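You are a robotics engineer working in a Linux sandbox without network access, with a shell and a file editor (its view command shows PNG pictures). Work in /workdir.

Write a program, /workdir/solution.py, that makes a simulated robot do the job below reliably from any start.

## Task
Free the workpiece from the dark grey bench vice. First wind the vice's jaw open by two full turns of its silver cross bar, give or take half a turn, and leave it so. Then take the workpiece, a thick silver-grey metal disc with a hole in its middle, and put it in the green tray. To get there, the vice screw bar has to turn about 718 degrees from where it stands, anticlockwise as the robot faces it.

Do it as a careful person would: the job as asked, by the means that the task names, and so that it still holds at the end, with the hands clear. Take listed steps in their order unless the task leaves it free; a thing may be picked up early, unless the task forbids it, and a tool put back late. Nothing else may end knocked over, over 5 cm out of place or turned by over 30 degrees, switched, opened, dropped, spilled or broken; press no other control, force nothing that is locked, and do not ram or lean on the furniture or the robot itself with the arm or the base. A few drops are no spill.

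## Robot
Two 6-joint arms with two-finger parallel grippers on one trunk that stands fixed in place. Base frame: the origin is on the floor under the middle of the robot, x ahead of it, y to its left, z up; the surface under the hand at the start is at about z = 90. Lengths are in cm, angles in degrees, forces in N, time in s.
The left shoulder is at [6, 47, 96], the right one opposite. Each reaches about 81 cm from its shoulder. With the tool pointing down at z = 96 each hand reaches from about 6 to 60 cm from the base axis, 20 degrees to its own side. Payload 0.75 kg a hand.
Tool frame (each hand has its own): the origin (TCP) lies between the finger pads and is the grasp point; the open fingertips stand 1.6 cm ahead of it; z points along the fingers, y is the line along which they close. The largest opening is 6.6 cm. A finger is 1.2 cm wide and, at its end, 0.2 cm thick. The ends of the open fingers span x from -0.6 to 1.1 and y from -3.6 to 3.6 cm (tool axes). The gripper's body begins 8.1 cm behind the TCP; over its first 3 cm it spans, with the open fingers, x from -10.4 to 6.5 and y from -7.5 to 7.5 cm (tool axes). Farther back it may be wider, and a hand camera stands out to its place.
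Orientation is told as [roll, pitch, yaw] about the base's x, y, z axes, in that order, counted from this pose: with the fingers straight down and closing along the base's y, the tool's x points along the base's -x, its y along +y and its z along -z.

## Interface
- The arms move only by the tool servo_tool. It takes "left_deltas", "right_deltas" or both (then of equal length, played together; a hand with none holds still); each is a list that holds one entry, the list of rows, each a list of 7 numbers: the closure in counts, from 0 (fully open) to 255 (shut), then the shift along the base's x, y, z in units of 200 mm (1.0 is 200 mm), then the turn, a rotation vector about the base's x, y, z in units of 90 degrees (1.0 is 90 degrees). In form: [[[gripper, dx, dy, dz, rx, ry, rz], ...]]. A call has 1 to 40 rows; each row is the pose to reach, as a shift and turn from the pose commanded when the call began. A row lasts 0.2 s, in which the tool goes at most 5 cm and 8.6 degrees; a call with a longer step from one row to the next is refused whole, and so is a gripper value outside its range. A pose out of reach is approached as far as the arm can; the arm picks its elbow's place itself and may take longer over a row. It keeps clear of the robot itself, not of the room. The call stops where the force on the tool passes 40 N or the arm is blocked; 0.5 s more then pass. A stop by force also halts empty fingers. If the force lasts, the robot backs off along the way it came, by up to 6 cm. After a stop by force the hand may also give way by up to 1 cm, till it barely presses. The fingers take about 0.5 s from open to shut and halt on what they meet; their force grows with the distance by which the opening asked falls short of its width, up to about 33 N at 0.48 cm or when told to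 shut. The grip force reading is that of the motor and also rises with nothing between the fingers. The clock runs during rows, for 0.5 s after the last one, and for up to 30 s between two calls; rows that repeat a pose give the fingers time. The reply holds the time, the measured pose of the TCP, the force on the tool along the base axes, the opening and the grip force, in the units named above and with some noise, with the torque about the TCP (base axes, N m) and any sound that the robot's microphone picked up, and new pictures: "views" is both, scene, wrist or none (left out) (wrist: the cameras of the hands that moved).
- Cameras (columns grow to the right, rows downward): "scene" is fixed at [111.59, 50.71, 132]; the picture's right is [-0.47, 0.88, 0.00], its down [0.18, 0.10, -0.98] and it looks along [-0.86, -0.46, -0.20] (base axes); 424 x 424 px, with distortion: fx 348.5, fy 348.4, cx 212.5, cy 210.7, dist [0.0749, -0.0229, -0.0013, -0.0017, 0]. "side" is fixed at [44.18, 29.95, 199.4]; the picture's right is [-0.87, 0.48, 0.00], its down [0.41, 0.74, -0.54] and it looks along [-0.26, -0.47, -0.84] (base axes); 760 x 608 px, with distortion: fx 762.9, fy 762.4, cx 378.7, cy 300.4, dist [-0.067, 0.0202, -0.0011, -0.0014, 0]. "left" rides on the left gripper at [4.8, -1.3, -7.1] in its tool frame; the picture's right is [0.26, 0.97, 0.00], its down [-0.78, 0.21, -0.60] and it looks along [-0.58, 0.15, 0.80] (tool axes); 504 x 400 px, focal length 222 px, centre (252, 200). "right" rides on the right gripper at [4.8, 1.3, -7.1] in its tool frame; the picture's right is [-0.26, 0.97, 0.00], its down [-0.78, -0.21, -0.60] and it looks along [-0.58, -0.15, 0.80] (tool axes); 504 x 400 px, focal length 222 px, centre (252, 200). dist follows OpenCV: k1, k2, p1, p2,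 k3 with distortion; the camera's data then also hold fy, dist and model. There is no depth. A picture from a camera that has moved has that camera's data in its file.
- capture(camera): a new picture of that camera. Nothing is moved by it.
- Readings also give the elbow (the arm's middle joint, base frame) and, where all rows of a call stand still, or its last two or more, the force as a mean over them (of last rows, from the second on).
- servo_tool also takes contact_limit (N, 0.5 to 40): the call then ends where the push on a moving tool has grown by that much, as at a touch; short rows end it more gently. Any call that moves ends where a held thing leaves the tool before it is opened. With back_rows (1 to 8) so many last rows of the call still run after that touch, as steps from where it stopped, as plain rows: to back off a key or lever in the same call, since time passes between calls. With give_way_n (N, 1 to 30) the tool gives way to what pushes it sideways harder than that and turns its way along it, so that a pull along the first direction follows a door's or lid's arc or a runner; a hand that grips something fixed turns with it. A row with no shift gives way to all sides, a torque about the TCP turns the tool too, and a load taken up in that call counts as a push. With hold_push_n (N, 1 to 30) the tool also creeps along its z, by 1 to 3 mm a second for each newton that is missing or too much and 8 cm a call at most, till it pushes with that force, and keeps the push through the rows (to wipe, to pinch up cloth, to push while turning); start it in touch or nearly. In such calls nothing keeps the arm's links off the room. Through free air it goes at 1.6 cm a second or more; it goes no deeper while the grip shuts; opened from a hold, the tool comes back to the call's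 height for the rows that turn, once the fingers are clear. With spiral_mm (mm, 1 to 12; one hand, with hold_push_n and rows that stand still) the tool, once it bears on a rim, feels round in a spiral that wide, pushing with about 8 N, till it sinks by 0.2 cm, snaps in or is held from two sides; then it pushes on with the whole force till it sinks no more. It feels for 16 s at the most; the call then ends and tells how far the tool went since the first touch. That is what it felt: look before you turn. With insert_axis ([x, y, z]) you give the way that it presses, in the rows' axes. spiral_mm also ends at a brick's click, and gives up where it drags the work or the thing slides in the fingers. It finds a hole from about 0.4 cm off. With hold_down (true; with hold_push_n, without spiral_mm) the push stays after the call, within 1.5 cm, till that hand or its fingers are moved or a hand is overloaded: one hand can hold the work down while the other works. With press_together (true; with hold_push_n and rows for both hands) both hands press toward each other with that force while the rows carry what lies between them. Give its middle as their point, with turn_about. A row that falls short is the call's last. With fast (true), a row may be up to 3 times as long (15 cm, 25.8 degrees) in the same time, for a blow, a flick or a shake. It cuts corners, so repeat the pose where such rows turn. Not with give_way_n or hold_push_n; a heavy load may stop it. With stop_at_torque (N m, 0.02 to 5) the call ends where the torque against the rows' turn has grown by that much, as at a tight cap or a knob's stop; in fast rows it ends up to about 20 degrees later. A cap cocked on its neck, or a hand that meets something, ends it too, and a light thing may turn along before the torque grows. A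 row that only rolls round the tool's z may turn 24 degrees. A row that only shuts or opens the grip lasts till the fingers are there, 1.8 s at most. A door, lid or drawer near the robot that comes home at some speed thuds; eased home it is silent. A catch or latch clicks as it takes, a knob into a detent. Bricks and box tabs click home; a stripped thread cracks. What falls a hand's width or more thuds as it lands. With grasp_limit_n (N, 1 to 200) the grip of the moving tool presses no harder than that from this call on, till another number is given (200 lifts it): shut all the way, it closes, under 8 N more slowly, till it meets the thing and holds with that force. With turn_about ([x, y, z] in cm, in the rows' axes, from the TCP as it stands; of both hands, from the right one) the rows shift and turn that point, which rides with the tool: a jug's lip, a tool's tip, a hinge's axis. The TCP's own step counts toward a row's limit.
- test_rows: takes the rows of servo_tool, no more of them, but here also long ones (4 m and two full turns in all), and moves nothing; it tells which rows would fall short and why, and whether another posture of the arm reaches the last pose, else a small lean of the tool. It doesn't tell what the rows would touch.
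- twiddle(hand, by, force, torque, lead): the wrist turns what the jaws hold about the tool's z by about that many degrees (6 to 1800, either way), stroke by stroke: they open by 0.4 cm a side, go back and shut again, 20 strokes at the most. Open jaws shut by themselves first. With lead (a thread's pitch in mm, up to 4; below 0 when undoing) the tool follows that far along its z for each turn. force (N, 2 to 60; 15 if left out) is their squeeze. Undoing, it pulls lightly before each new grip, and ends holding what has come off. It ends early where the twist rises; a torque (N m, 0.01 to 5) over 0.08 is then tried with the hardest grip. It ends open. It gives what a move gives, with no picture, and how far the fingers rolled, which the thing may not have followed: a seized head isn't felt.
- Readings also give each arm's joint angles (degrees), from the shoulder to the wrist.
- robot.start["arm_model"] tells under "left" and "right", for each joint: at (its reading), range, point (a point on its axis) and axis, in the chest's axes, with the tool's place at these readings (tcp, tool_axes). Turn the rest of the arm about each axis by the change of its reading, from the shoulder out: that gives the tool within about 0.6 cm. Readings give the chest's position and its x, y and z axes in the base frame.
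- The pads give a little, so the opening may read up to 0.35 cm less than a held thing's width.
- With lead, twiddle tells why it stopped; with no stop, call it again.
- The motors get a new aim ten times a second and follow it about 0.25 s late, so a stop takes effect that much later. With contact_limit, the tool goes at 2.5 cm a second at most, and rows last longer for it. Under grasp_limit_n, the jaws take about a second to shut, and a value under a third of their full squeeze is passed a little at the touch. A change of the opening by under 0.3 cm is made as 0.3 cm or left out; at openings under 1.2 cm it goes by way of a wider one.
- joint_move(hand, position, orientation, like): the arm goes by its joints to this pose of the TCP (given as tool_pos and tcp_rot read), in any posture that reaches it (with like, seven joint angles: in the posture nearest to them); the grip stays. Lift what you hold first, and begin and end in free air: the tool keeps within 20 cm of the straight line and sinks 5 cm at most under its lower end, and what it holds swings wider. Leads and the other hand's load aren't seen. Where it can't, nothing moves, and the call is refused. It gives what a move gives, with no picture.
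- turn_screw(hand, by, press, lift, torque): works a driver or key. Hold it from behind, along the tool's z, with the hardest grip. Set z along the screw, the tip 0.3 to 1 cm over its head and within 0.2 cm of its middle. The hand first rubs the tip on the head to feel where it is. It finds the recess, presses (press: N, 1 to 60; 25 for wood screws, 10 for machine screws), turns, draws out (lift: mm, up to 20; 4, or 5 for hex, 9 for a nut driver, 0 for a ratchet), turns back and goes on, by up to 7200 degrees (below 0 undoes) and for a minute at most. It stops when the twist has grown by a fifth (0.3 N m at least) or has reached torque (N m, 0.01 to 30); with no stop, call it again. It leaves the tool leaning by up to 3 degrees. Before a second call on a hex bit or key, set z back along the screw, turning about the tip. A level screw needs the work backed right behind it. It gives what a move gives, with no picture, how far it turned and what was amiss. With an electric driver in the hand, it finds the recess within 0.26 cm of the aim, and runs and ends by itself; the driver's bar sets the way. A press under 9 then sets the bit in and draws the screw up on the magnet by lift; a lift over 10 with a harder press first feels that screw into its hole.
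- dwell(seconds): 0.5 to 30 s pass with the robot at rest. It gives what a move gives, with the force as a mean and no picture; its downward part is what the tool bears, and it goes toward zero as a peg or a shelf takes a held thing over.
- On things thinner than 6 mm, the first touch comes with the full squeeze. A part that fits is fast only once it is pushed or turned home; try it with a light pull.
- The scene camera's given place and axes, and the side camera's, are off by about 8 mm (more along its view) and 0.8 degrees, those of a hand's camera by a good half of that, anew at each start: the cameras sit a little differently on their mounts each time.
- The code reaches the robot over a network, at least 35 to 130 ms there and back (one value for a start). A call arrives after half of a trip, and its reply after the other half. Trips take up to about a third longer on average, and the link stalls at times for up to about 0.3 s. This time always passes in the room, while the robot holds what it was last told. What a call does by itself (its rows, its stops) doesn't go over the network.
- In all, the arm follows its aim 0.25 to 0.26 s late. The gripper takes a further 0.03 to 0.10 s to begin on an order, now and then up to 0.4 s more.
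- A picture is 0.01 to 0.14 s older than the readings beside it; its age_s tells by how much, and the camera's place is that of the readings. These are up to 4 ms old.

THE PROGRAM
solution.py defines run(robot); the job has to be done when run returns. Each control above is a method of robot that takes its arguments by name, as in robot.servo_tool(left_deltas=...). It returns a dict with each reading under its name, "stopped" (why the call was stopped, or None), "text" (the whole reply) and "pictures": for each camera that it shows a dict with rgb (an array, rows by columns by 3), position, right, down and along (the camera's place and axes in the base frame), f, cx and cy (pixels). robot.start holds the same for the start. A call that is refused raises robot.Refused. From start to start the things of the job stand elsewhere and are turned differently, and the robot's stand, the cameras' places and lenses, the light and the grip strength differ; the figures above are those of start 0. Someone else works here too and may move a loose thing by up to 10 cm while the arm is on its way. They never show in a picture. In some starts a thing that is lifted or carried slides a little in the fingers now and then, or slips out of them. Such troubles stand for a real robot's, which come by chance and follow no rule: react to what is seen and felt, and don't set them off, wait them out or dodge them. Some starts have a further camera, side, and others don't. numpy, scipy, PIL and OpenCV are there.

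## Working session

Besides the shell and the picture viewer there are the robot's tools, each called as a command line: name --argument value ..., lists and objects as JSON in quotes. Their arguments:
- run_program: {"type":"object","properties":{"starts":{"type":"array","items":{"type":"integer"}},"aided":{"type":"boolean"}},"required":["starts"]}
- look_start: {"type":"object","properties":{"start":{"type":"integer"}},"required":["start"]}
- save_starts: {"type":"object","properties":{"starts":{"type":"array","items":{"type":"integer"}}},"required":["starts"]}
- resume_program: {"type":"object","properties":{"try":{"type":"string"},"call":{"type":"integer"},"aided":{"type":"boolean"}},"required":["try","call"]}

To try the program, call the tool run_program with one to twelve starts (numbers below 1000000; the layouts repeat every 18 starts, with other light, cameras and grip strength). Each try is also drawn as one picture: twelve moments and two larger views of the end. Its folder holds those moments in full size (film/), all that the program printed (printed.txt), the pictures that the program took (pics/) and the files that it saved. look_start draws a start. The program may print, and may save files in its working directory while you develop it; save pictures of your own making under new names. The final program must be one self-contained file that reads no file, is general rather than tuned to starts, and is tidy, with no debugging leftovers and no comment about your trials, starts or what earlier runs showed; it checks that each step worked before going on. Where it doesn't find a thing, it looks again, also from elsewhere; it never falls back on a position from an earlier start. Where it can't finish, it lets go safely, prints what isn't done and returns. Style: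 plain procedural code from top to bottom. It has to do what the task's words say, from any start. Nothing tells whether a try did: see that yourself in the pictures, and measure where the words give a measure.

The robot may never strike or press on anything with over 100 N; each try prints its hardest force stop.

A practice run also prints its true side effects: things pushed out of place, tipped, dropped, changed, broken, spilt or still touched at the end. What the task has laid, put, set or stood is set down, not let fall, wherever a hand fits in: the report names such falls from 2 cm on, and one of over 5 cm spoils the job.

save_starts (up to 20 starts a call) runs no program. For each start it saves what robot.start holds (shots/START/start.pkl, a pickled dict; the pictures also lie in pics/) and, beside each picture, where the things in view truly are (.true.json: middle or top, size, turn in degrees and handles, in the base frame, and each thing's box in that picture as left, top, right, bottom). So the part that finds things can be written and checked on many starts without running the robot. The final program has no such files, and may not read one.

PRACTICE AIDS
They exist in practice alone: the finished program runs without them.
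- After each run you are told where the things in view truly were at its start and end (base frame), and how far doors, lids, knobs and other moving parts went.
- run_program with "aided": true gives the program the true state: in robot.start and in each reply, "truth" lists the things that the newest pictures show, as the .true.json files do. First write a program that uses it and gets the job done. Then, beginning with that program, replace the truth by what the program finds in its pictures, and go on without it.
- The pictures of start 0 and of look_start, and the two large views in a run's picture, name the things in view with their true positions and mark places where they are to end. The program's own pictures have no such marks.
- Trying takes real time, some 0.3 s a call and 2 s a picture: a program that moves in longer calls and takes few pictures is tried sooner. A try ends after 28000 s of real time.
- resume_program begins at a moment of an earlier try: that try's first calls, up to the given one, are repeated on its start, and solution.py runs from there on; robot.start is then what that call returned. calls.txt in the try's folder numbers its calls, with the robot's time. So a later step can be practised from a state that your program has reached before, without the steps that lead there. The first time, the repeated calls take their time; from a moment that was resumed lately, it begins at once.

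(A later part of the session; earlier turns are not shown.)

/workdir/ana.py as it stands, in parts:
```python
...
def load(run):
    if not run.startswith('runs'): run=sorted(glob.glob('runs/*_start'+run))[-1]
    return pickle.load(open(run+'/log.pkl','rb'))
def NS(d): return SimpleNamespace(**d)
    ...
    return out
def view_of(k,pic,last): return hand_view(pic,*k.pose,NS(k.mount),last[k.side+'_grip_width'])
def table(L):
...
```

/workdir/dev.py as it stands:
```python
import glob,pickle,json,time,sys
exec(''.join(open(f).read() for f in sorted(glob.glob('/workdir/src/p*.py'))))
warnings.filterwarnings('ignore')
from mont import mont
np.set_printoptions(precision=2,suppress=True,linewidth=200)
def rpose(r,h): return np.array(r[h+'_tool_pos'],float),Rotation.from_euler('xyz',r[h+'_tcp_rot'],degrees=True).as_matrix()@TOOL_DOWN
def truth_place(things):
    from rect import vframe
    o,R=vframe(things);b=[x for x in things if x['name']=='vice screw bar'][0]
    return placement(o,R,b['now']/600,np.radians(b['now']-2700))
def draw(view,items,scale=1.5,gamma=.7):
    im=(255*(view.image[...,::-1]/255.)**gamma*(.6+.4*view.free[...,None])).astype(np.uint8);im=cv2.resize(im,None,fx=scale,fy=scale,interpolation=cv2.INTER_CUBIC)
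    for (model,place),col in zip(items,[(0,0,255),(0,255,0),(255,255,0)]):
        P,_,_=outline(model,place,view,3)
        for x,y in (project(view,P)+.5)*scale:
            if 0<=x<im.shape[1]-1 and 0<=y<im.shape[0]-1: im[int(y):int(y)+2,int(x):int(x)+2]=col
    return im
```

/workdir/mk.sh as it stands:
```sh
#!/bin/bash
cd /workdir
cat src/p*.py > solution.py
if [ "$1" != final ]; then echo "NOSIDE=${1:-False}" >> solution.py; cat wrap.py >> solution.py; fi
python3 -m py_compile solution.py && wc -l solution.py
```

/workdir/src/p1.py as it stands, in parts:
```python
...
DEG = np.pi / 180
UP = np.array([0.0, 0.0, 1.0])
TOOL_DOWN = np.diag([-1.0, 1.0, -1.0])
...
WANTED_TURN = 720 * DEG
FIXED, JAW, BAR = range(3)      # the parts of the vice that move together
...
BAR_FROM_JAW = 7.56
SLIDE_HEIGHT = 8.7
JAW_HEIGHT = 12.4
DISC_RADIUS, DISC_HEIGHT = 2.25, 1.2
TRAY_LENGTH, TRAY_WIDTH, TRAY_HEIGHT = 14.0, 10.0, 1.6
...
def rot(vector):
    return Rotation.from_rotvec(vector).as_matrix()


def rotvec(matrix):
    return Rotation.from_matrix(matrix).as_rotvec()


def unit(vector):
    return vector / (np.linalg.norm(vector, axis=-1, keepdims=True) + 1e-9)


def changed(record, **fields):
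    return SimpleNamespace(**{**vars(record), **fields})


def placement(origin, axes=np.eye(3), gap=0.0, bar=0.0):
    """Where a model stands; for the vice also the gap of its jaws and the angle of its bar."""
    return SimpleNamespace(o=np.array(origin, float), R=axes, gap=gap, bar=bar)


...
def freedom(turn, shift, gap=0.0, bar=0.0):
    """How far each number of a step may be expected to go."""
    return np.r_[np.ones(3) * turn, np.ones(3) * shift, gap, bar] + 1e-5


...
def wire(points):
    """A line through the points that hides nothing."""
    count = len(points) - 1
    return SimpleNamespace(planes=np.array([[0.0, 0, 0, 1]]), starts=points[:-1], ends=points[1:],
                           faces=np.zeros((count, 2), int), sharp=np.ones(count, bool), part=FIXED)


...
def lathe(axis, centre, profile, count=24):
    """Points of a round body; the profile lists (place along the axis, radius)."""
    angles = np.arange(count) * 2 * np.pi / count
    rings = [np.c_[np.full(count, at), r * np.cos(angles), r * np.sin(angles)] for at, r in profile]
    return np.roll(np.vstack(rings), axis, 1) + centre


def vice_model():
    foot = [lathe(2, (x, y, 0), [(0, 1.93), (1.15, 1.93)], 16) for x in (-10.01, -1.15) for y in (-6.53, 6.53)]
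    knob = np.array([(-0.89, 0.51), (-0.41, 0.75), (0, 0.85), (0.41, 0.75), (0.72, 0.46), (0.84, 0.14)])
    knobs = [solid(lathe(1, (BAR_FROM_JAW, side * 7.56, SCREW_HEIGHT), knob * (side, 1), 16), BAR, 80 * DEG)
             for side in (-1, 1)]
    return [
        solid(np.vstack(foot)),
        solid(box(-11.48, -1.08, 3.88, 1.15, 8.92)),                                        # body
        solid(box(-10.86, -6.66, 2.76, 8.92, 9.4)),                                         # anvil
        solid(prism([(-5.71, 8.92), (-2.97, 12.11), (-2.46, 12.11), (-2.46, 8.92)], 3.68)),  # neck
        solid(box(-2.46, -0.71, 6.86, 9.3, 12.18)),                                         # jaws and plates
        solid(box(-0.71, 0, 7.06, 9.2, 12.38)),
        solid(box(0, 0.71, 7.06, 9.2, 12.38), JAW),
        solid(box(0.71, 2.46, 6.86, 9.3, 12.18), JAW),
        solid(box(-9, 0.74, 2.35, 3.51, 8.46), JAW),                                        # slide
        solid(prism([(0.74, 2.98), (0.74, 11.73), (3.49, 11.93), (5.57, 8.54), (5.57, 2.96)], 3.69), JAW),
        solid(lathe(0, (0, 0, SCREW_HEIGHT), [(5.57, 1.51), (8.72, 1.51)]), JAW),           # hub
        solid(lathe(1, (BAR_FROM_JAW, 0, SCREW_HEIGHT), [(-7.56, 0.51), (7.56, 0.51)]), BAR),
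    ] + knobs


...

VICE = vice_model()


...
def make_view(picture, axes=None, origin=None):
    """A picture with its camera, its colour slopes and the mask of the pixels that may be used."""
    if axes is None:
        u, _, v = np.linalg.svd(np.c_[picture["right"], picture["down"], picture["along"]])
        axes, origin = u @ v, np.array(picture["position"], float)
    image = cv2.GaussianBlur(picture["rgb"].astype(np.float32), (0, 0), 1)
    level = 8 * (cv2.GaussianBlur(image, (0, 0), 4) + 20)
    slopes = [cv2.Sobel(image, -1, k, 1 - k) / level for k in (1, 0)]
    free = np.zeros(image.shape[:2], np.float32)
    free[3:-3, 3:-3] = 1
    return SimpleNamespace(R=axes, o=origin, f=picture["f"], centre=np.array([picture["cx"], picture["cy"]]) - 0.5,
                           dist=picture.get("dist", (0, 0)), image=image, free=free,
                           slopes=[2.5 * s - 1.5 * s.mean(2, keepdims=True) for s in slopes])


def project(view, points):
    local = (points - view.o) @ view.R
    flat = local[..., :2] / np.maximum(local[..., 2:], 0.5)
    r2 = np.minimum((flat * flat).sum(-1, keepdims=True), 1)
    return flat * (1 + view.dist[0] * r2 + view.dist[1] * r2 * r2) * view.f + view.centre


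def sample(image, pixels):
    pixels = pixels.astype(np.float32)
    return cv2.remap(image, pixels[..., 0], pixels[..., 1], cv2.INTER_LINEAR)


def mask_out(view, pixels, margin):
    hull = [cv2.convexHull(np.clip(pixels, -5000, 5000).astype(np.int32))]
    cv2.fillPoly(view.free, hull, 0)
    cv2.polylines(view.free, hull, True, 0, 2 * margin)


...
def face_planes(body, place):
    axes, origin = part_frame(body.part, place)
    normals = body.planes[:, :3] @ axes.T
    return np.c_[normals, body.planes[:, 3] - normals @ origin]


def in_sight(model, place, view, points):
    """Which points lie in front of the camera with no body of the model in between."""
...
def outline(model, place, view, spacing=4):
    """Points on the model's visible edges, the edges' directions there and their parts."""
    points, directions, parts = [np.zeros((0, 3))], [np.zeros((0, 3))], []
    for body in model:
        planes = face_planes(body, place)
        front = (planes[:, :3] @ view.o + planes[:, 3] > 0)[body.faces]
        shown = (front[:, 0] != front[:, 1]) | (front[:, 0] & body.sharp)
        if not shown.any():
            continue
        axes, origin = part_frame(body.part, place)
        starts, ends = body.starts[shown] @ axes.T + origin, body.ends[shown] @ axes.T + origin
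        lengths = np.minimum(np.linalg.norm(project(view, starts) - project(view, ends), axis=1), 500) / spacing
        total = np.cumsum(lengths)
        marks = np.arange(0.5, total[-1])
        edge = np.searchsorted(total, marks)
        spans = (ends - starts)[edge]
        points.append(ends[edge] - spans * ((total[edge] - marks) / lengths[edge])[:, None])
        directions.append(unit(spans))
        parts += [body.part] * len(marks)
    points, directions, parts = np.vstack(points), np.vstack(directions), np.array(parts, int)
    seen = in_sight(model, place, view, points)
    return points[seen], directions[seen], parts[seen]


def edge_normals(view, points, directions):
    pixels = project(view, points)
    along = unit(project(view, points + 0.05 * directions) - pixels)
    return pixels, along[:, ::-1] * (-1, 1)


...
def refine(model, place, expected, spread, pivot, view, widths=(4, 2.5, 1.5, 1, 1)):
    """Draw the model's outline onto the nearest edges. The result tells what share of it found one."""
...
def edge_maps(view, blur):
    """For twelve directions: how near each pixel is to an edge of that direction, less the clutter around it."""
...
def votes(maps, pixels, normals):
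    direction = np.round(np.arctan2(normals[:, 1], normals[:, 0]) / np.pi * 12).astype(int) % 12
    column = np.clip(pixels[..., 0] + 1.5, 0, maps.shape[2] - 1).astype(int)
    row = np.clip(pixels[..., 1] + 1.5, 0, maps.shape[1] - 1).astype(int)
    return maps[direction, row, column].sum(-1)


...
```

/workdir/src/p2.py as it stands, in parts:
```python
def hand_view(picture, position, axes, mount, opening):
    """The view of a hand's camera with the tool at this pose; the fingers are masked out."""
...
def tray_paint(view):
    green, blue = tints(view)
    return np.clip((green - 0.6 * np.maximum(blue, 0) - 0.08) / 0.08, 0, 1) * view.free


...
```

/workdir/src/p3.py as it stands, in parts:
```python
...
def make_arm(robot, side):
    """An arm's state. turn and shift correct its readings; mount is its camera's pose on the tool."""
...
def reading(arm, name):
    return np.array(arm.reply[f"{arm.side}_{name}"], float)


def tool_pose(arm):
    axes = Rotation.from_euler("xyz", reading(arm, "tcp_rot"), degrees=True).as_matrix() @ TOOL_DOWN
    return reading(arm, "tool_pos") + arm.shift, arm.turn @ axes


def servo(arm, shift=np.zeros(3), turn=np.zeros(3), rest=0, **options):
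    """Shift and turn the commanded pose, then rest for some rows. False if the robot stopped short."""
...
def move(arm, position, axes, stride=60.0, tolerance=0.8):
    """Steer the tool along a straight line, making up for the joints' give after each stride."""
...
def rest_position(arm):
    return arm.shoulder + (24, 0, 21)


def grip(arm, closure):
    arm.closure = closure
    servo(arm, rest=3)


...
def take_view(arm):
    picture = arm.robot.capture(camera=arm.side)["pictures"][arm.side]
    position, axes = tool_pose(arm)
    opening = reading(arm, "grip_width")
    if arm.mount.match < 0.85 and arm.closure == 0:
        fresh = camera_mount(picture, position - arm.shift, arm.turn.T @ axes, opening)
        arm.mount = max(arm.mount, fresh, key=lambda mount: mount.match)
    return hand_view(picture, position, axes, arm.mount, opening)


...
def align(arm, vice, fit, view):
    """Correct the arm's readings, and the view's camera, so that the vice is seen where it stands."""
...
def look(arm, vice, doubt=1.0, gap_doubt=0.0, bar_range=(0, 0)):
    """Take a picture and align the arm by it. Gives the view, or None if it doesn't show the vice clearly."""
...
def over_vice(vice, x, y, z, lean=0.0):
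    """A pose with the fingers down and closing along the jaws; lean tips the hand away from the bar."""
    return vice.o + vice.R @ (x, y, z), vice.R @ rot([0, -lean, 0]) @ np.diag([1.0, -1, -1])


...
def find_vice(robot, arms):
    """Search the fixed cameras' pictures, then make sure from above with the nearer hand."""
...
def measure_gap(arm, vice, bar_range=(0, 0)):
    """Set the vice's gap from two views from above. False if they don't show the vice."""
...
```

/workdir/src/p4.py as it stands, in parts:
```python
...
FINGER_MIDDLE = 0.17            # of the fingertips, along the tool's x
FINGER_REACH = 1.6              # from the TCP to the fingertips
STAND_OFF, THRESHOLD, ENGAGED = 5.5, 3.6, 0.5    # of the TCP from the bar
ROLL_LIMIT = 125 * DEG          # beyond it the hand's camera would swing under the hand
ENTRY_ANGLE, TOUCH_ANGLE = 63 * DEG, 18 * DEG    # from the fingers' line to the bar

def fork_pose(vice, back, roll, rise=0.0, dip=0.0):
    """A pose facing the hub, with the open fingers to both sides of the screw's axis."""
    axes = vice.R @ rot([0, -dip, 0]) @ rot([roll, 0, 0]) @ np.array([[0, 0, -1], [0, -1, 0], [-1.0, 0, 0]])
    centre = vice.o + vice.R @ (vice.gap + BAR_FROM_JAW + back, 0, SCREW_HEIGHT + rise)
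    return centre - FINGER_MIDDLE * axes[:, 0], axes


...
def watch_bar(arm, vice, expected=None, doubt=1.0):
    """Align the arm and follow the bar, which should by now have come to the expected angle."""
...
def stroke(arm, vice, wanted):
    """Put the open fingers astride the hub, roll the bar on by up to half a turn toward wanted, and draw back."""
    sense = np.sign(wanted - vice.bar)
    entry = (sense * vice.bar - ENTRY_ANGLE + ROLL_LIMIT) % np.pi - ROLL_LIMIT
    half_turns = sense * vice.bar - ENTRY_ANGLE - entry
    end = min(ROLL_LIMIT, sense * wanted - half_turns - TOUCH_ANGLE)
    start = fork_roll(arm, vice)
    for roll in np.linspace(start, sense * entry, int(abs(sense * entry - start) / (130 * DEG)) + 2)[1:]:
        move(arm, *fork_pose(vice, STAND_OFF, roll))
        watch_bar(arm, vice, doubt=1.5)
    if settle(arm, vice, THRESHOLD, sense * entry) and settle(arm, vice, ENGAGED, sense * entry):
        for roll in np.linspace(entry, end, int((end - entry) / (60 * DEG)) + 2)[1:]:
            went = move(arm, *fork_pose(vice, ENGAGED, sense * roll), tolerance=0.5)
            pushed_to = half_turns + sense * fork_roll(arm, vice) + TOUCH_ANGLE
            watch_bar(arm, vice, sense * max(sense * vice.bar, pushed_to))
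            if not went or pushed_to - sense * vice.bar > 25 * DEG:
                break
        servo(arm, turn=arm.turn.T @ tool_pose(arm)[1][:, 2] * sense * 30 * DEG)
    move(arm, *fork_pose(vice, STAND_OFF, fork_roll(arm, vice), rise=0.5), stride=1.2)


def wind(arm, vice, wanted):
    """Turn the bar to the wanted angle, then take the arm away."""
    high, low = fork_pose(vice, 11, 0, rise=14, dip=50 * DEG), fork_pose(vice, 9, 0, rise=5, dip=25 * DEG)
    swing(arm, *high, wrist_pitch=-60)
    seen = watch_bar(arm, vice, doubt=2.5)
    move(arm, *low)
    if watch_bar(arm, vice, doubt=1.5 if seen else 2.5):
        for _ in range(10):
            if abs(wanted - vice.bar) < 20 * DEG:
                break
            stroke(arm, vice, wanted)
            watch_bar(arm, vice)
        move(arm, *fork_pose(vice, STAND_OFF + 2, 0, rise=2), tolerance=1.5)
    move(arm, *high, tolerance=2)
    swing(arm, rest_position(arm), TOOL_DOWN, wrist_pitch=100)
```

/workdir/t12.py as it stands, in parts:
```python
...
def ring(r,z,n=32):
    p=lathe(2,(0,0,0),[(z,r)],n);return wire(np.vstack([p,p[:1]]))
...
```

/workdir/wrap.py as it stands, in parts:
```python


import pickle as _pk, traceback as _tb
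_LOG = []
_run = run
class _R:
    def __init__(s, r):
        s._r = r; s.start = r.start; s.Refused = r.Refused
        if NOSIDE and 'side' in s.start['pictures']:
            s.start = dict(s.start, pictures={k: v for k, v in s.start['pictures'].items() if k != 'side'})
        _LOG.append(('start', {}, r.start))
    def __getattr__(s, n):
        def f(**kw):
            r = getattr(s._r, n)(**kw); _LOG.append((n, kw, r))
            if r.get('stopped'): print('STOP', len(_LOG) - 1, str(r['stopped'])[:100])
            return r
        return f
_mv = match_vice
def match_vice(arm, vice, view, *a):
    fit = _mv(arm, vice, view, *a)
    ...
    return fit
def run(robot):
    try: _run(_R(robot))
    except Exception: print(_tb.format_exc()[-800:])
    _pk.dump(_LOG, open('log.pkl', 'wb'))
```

View /workdir/v/a.png

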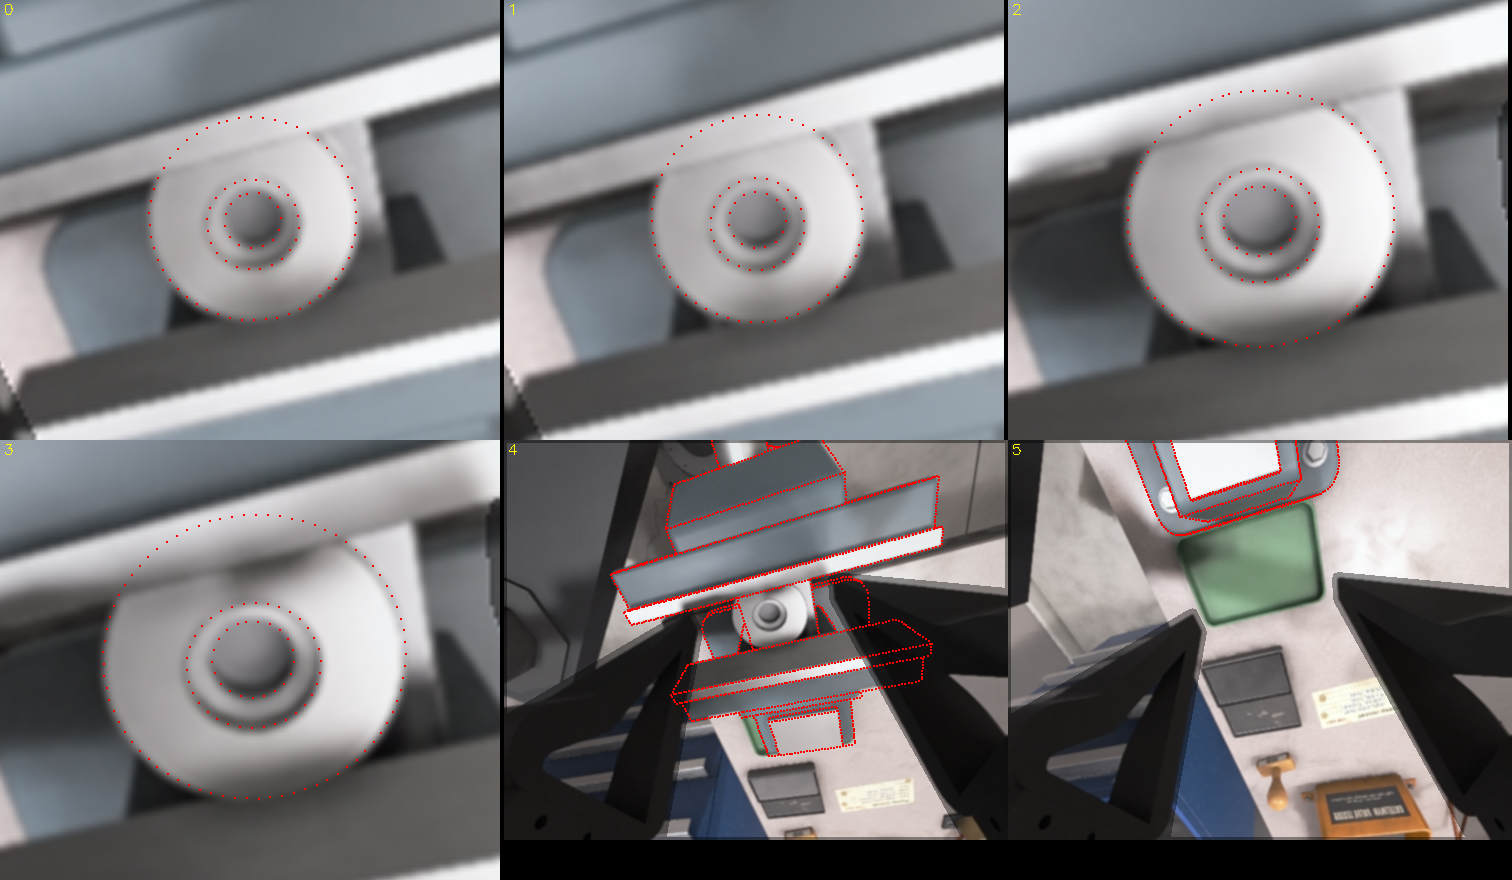

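```bash
cd /workdir && python3 - <<'E'
s=open('src/p1.py').read()
s=s.replace('''VICE = vice_model()
''','''def disc_model():
    """The rim of the disc's top, of its counterbore and of its hole."""
    rings = [lathe(2, (0, 0, 0), [ring], 32) for ring in ((DISC_HEIGHT, DISC_RADIUS), (DISC_HEIGHT, 1.05), (0.85, 0.6))]
    return [wire(np.vstack([ring, ring[:1]])) for ring in rings]


VICE, DISC = vice_model(), disc_model()
''')
s=s.replace('''image=image, free=free,
''','''image=image, free=free, vice=None,
''')
s=s.replace('''    seen = in_sight(model, place, view, points)
    return points[seen]''','''    seen = in_sight(model, place, view, points) if view.vice is None else in_sight(VICE, view.vice, view, points)
    return points[seen]''')
s=s.replace("SLIDE_HEIGHT = 8.7","SLIDE_HEIGHT = 8.6").replace("2.35, 3.51, 8.46), JAW),                                        #","2.35, 3.51, SLIDE_HEIGHT), JAW),                                #")
open('src/p1.py','w').write(s)
s=open('src/p3.py').read()
s=s.replace('''    return hand_view(picture, position, axes, arm.mount, opening)
''','''    view = hand_view(picture, position, axes, arm.mount, opening)
    if arm.closure:
        held = lathe(2, (FINGER_MIDDLE, 0, 0), [(0.3, DISC_RADIUS + 0.3), (2.2, DISC_RADIUS + 0.3)])
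        mask_out(view, project(view, position + held @ axes.T), 3)
    return view
''')
open('src/p3.py','w').write(s)
s=open('src/p4.py').read()
s=s.replace("fork_pose(vice, 11, 0, rise=14, dip=50 * DEG), fork_pose(vice, 9, 0, rise=5, dip=25 * DEG)","(fork_pose(vice, 9, 0, rise, 10 * DEG) for rise in (14, 4))")
s=s.replace('''    seen = watch_bar(arm, vice, doubt=2.5)
    move(arm, *low)
    if watch_bar(arm, vice, doubt=1.5 if seen else 2.5):
''','''    move(arm, *low)
    if watch_bar(arm, vice, doubt=2.5):
''').replace("63 * DEG, 18 * DEG","63 * DEG, 22 * DEG").replace("5.5, 3.6, 0.5","5.5, 3.6, 0.55")
s=s.replace("if not went or pushed_to - sense * vice.bar > 25 * DEG:","if not went or half_turns + roll + TOUCH_ANGLE - sense * vice.bar > 30 * DEG:")
s=s.replace("(60 * DEG)) + 2","(70 * DEG)) + 2")
open('src/p4.py','w').write(s)
E
cat > src/p5.py <<'E'


# ---------------------------------------------------------------- the disc and the tray

LEAN = 9 * DEG
CARRY_HEIGHT = JAW_HEIGHT + 1.8     # of the fingertips over the bench
TRAY_FLOOR = 0.2


def ground_grid(view, height, reach, step):
    """Points of a level plane around the spot that the camera looks down on."""
    middle = view.o[:2] + view.R[:2, 2] * 8
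    marks = np.arange(-reach, reach, step)
    return np.stack(np.meshgrid(middle[0] + marks, middle[1] + marks, [height], indexing="ij"), -1)[:, :, 0]


def surface_heights(vice, points):
    """The height of the vice's top, or else of the bench, over each point."""
    heights = np.full(len(points), vice.o[2])
    for body in VICE:
        planes = face_planes(body, vice)
        limits = -(points[:, :2] @ planes[:, :2].T + planes[:, 3]) / (planes[:, 2] + 1e-6)
        upward = planes[:, 2] + 1e-6 > 0
        top = limits[:, upward].min(1)
        heights = np.where(top > limits[:, ~upward].max(1), np.maximum(heights, top), heights)
    return heights


def find_disc(view, vice):
    """The disc, wherever the view shows it lying on the vice, the bench or the tray; or None."""
    view = changed(view, vice=vice)
    spots = ground_grid(view, 0, 22, 0.25)
    shape, spots = spots.shape[:2], spots.reshape(-1, 3)
    spots[:, 2] = surface_heights(vice, spots)
    marks, directions = (np.vstack([ends[::2] for ends in group]) for group in zip(
        *[(ring.starts, ring.ends - ring.starts) for ring in DISC]))
    pixels, normals = edge_normals(view, spots[:, None] + marks, directions)
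    score = votes(edge_maps(view, 3), pixels, normals) * in_sight(VICE, vice, view, spots + UP * DISC_HEIGHT)
    peaks = np.flatnonzero(score == ndimage.maximum_filter(score.reshape(shape), 5).ravel())
    fits = [match_disc(view, vice, placement(spots[k]), tilt=8 * DEG) for k in peaks[np.argsort(-score[peaks])[:12]]]
    return max(filter(None, fits), key=lambda fit: fit.match, default=None)


def match_disc(view, vice, disc, tilt=2 * DEG):
    """The disc near the place where it is expected, or None."""
    fit = refine(DISC, disc, disc, freedom(tilt, np.array([0.6, 0.6, 0.25])), disc.o, changed(view, vice=vice))
    return fit if fit.match > 0.55 else None


def find_tray(view, vice):
    """The tray: the rectangle of its size that covers the most green and the least else; or None."""
    step = 1 / 3
    spots = ground_grid(view, vice.o[2] + 0.75 * TRAY_HEIGHT, 30, step)
    pixels = project(view, spots)
    evidence = 2 * sample(tray_paint(view), pixels) - sample(view.free, pixels)
    evidence *= in_sight(VICE, vice, view, spots.reshape(-1, 3)).reshape(evidence.shape)
    x, y = np.mgrid[-27:28, -27:28] * step
    best = None
    for yaw in np.arange(0, 180, 5) * DEG:
        inside = ((abs(x * np.cos(yaw) + y * np.sin(yaw)) < TRAY_LENGTH / 2)
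                  & (abs(y * np.cos(yaw) - x * np.sin(yaw)) < TRAY_WIDTH / 2))
        share = cv2.filter2D(evidence, -1, inside / inside.sum(), borderType=cv2.BORDER_CONSTANT)
        if share.max() > (best.share if best else 0.12):
            middle = spots[np.unravel_index(share.argmax(), share.shape)]
            best = changed(placement((*middle[:2], vice.o[2]), rot(UP * yaw)), share=share.max())
    return best


def in_tray(disc, tray):
    x, y, z = tray.R.T @ (disc.o - tray.o)
    return (abs(x) < TRAY_LENGTH / 2 - DISC_RADIUS and abs(y) < TRAY_WIDTH / 2 - DISC_RADIUS and z < TRAY_HEIGHT
            and disc.R[2, 2] > np.cos(20 * DEG))


def tips_pose(tips, axes):
    """The tool's pose with the middle of its fingertips at this point."""
    return tips - axes @ (FINGER_MIDDLE, 0, FINGER_REACH), axes


def fingertips(arm):
    position, axes = tool_pose(arm)
    return position + axes @ (FINGER_MIDDLE, 0, FINGER_REACH)


def holds_disc(arm):
    return abs(reading(arm, "grip_width") - (2 * DISC_RADIUS - 0.15)) < 0.5


def carry_point(vice, point):
    return np.r_[point[:2], vice.o[2] + CARRY_HEIGHT]


def pick_up(arm, vice, disc):
    """Take the disc by its rim and lift it clear of the jaws. False if it isn't in the fingers then."""
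    axes = over_vice(vice, 0, 0, 0, LEAN)[1]
    for height, stride, tolerance in ((5.5, 60, 0.5), (2.0, 1.2, 0.25), (0.3, 0.8, 0.12)):
        for _ in range(3):
            move(arm, *tips_pose(disc.o + UP * height, axes), stride, tolerance)
            view = look(arm, vice)
            disc = view and (match_disc(view, vice, disc) or find_disc(view, vice))
            if not disc:
                break
            miss = fingertips(arm) - disc.o - UP * height
            if np.linalg.norm(miss[:2]) < 0.2 + 2 * tolerance and abs(miss[2]) < 0.05 + tolerance:
                break
        if not disc:
            break
    if disc:
        grip(arm, 255)
        if not holds_disc(arm):
            grip(arm, 0)
    move(arm, *tips_pose(carry_point(vice, fingertips(arm) - 0.7 * vice.R[:, 0]), axes), stride=1.2)
    return holds_disc(arm)


def lower_till_touch(arm, spot):
    """Feel down to the spot: the tool has touched when it stays behind its steps."""
    behind = 0.0
    for _ in range(14):
        before = fingertips(arm)
        went = servo(arm, np.r_[0.5 * (spot - before)[:2], -0.35])
        behind = max(0.0, behind + 0.3 - (before - fingertips(arm))[2])
        if not went or not holds_disc(arm):
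            return
        if behind > 0.6 and fingertips(arm)[2] < spot[2] + 1.2:
            servo(arm, UP * behind)
            return


def set_down(arm, vice, tray):
    """Carry the disc over the tray, lower it till it lies there and let go. Gives where the tray was last seen."""
    axes = tool_pose(arm)[1]
    for height in (CARRY_HEIGHT, 7.0, 2.5):
        for _ in range(4):
            spot = tray.o + UP * TRAY_FLOOR + 0.7 * unit(tray.o - (vice.o - 6 * vice.R[:, 0]))
            if np.linalg.norm((spot - fingertips(arm))[:2]) > 3:
                move(arm, *tips_pose(np.r_[spot[:2], fingertips(arm)[2]], axes), stride=6)
            move(arm, *tips_pose(spot + UP * height, axes), stride=3, tolerance=0.5)
            if not holds_disc(arm):
                return tray
            seen = find_tray(look(arm, vice) or take_view(arm), vice)
            shifted = np.linalg.norm(seen.o - tray.o) if seen else 0
            tray = seen or tray
            if shifted < 1.5:
                break
    lower_till_touch(arm, tray.o + UP * TRAY_FLOOR + 0.7 * unit(tray.o - (vice.o - 6 * vice.R[:, 0])))
    return tray
E
cat > src/p9.py <<'E'


def run(robot):
    arms = [make_arm(robot, side) for side in ("left", "right")]
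    vice, picker = find_vice(robot, arms)
    first_gap, wanted = vice.gap, vice.bar + WANTED_TURN
    winder = max(arms, key=lambda arm: unit(arm.shoulder - vice.o) @ vice.R[:, 0])
    move(picker, rest_position(picker), TOOL_DOWN, tolerance=2)
    wind(winder, vice, wanted)
    arm=picker
    move(arm, *over_vice(vice, -16, 0, 20, LEAN))
    tray = find_tray(look(arm, vice,2) or take_view(arm), vice)
    print('tray',vice.R.T@(tray.o-vice.o),tray.share)
    measure_gap(picker, vice)
    print('gap', first_gap, vice.gap, (vice.bar-wanted)/DEG)
    disc=find_disc(look(arm,vice),vice)
    print('disc',vice.R.T@(disc.o-vice.o),disc.match)
    if pick_up(arm,vice,disc):
        tray=set_down(arm,vice,tray)
    print('held',holds_disc(arm))
    grip(arm,0)
    move(arm, *tips_pose(carry_point(vice, fingertips(arm)), tool_pose(arm)[1]), stride=2)
    view=look(arm,vice) or take_view(arm)
    tray,disc=find_tray(view,vice),find_disc(view,vice)
    print('tray',vice.R.T@(tray.o-vice.o),tray.share)
    print('disc',vice.R.T@(disc.o-vice.o),disc.match,in_tray(disc,tray))
    move(picker, rest_position(picker), TOOL_DOWN, tolerance=2)
E
sed -i 's/direction = np.round(np.arctan2(normals\[:, 1\], normals\[:, 0\])/direction = np.round(np.arctan2(normals[..., 1], normals[..., 0])/; s/return pixels, along\[:, ::-1\] \* (-1, 1)/return pixels, along[..., ::-1] * (-1, 1)/' src/p1.py
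cat > t13.py <<'E'
from ana import *
L=load('runs/007_start4');F=fits(L)
for j in(0,1,2,3,77,78,79,80):
    i,k,pic,last,now=F[j];v=view_of(k,pic,last);f=NS(k.fit)
    arm=SimpleNamespace(side=k.side,reply=last,turn=k.turn,shift=k.shift);vice=NS(k.prior)
    if j==0: vice=placement(f.o,rot(UP*np.arctan2(f.R[1,0],f.R[0,0])))
    align(arm,vice,f,v);t0=time.time()
    d=find_disc(v,vice);t1=time.time();t=find_tray(v,vice)
    print(j,d and (vice.R.T@(d.o-vice.o),round(d.match,2),d.R[:,2]),t and (vice.R.T@(t.o-vice.o),round(t.share,2),rotvec(t.R@vice.R.T)[2]/DEG),round(t1-t0,1),round(time.time()-t1,1))
E
python3 t13.py; ./mk.sh True
```

```text
0 (array([2.23, 0.53, 8.6 ]), np.float64(0.82), array([-0.  , -0.01,  1.  ])) (array([-14.26,  -1.18,   0.  ]), np.float32(0.15), np.float64(-3.837964472144855)) 0.8 0.2
1 (array([2.25, 0.51, 8.62]), np.float64(0.82), array([-0.01, -0.01,  1.  ])) (array([-16.78,   1.06,   0.  ]), np.float32(0.35), np.float64(-88.83796447214485)) 0.6 0.2
2 (array([2.26, 0.48, 8.62]), np.float64(0.78), array([-0.03,  0.01,  1.  ])) (array([-17.  ,   1.17,   0.  ]), np.float32(0.35), np.float64(-88.83796447214485)) 0.6 0.2
3 (array([-3.03, -0.45, 12.12]), np.float64(0.77), array([ 0.15, -0.11,  0.98])) None 0.7 0.2
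77 (array([2.36, 0.48, 8.59]), np.float64(0.79), array([-0.02, -0.  ,  1.  ])) (array([-17.08,   1.17,   0.  ]), np.float32(0.34), np.float64(-88.83796447214485)) 0.6 0.2
78 (array([2.37, 0.5 , 8.57]), np.float64(0.79), array([ 0.01, -0.01,  1.  ])) (array([-17.19,   1.14,   0.  ]), np.float32(0.17), np.float64(-88.83796447214485)) 0.6 0.2
79 (array([2.37, 0.49, 8.57]), np.float64(0.79), array([ 0.03, -0.03,  1.  ])) None 0.7 0.2
80 None (array([-16.94,   0.76,   0.  ]), np.float32(0.94), np.float64(-88.83796447214485)) 0.6 0.2
849 solution.py
```

```bash
cd /workdir && python3 - <<'E'
s=open('src/p5.py').read()
s=s.replace("return fit if fit.match > 0.55 else None","return fit if fit.match > 0.55 and unit(view.o - fit.o) @ fit.R[:, 2] > 0.6 else None")
open('src/p5.py','w').write(s)
E
./mk.sh True
```

```text
849 solution.py
```

run_program --starts '[4,13]' --aided true

```text
start 4: the program ran to its end; ended at 253 s after 205 calls; force stops 0; side effects: none; picture: runs/008_start4/film.png
truly, at the start (base frame, cm): vice screw bar middle [29.7, -11.3, 95.8], turned to 2701.7 degrees (shut 0.0, open 4680.0); seal carrier middle [36.2, -18.5, 99.3], turned -135.0 degrees; green weighing tray middle [49.5, -32.5, 90.8], turned -135.0 degrees; vice jaw middle [35.3, -16.9, 97.3], slid to 4.5 (shut 0.0, open 8.0); ink pad middle [58.3, -47.7, 90.8], turned -135.0 degrees
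truly, at the end (base frame, cm): vice screw bar middle [28.8, -10.4, 95.8], turned to 3420.1 degrees (shut 0.0, open 4680.0); seal carrier middle [50.0, -33.1, 91.0], turned -135.0 degrees; green weighing tray middle [49.5, -32.5, 90.8], turned -135.0 degrees; vice jaw middle [34.4, -16.0, 97.3], slid to 5.7 (shut 0.0, open 8.0); ink pad middle [58.3, -47.7, 90.8], turned -135.0 degrees
truly, parts that move: vice screw bar turns from 0 (shut) to 4680 (open) degrees: 2701.7 at the start, 2701.7 to 3420.1 on the way, 3420.1 at the end; vice jaw slides from 0 (shut) to 80 (open) mm: 45 at the start, 45 to 57 on the way, 57 at the end
tray [-16.69231823   1.22519957   0.        ] 0.9183927
gap 4.5260289139246 5.694991836270997 -1.5174131843916976
disc [3.42702061 0.48791843 8.58331601] 0.8146562143039456
held True
tray [-17.07496357   0.8656979    0.        ] 0.678308
disc [-17.82529732   1.10797433   0.09576294] 0.854892711348193 True

start 13: the program ran to its end; ended at 234 s after 191 calls; force stops 0; side effects: none; picture: runs/008_start13/film.png
truly, at the start (base frame, cm): vice screw bar middle [19.1, -0.7, 95.8], turned to 2701.7 degrees (shut 0.0, open 4680.0); seal carrier middle [25.5, -7.9, 99.3], turned -135.0 degrees; green weighing tray middle [38.9, -21.9, 90.8], turned -135.0 degrees; vice jaw middle [24.6, -6.3, 97.3], slid to 4.5 (shut 0.0, open 8.0); ink pad middle [47.7, -37.1, 90.8], turned -135.0 degrees; job card middle [61.5, -30.4, 90.0], turned -131.0 degrees
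truly, at the end (base frame, cm): vice screw bar middle [18.2, 0.2, 95.8], turned to 3412.8 degrees (shut 0.0, open 4680.0); seal carrier middle [39.4, -22.4, 91.0], turned -128.0 degrees; green weighing tray middle [38.9, -21.9, 90.8], turned -135.0 degrees; ink pad middle [47.7, -37.1, 90.8], turned -135.0 degrees; rubber stamp middle [58.0, -48.1, 93.9], turned -125.0 degrees; kitchen scale tare button middle [35.3, -81.2, 97.9], slid to -0.0 (shut 0.0, open 0.2); job card middle [61.5, -30.4, 90.0], turned -131.0 degrees; kitchen scale middle [45.3, -83.4, 96.9], turned -135.0 degrees
truly, parts that move: vice screw bar turns from 0 (shut) to 4680 (open) degrees: 2701.7 at the start, 2701.7 to 3412.8 on the way, 3412.8 at the end; vice jaw slides from 0 (shut) to 80 (open) mm: 45 at the start, 45 to 56.9 on the way, 56.9 at the end; kitchen scale tare button slides from 0 (shut) to 2 (open) mm: -0 at the start, -0 to -0 on the way, -0 at the end
tray [-16.66623953   1.03274426   0.        ] 0.9079267
gap 4.492986755772305 5.6527646170143 -1.5534778633352977
disc [3.38221468 0.55105965 8.61558524] 0.7270386609411477
held True
tray [-16.8616393    1.13179945   0.        ] 0.65530825
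disc [-17.71588127   1.13019899   0.16843313] 0.8382735542864308 True
```

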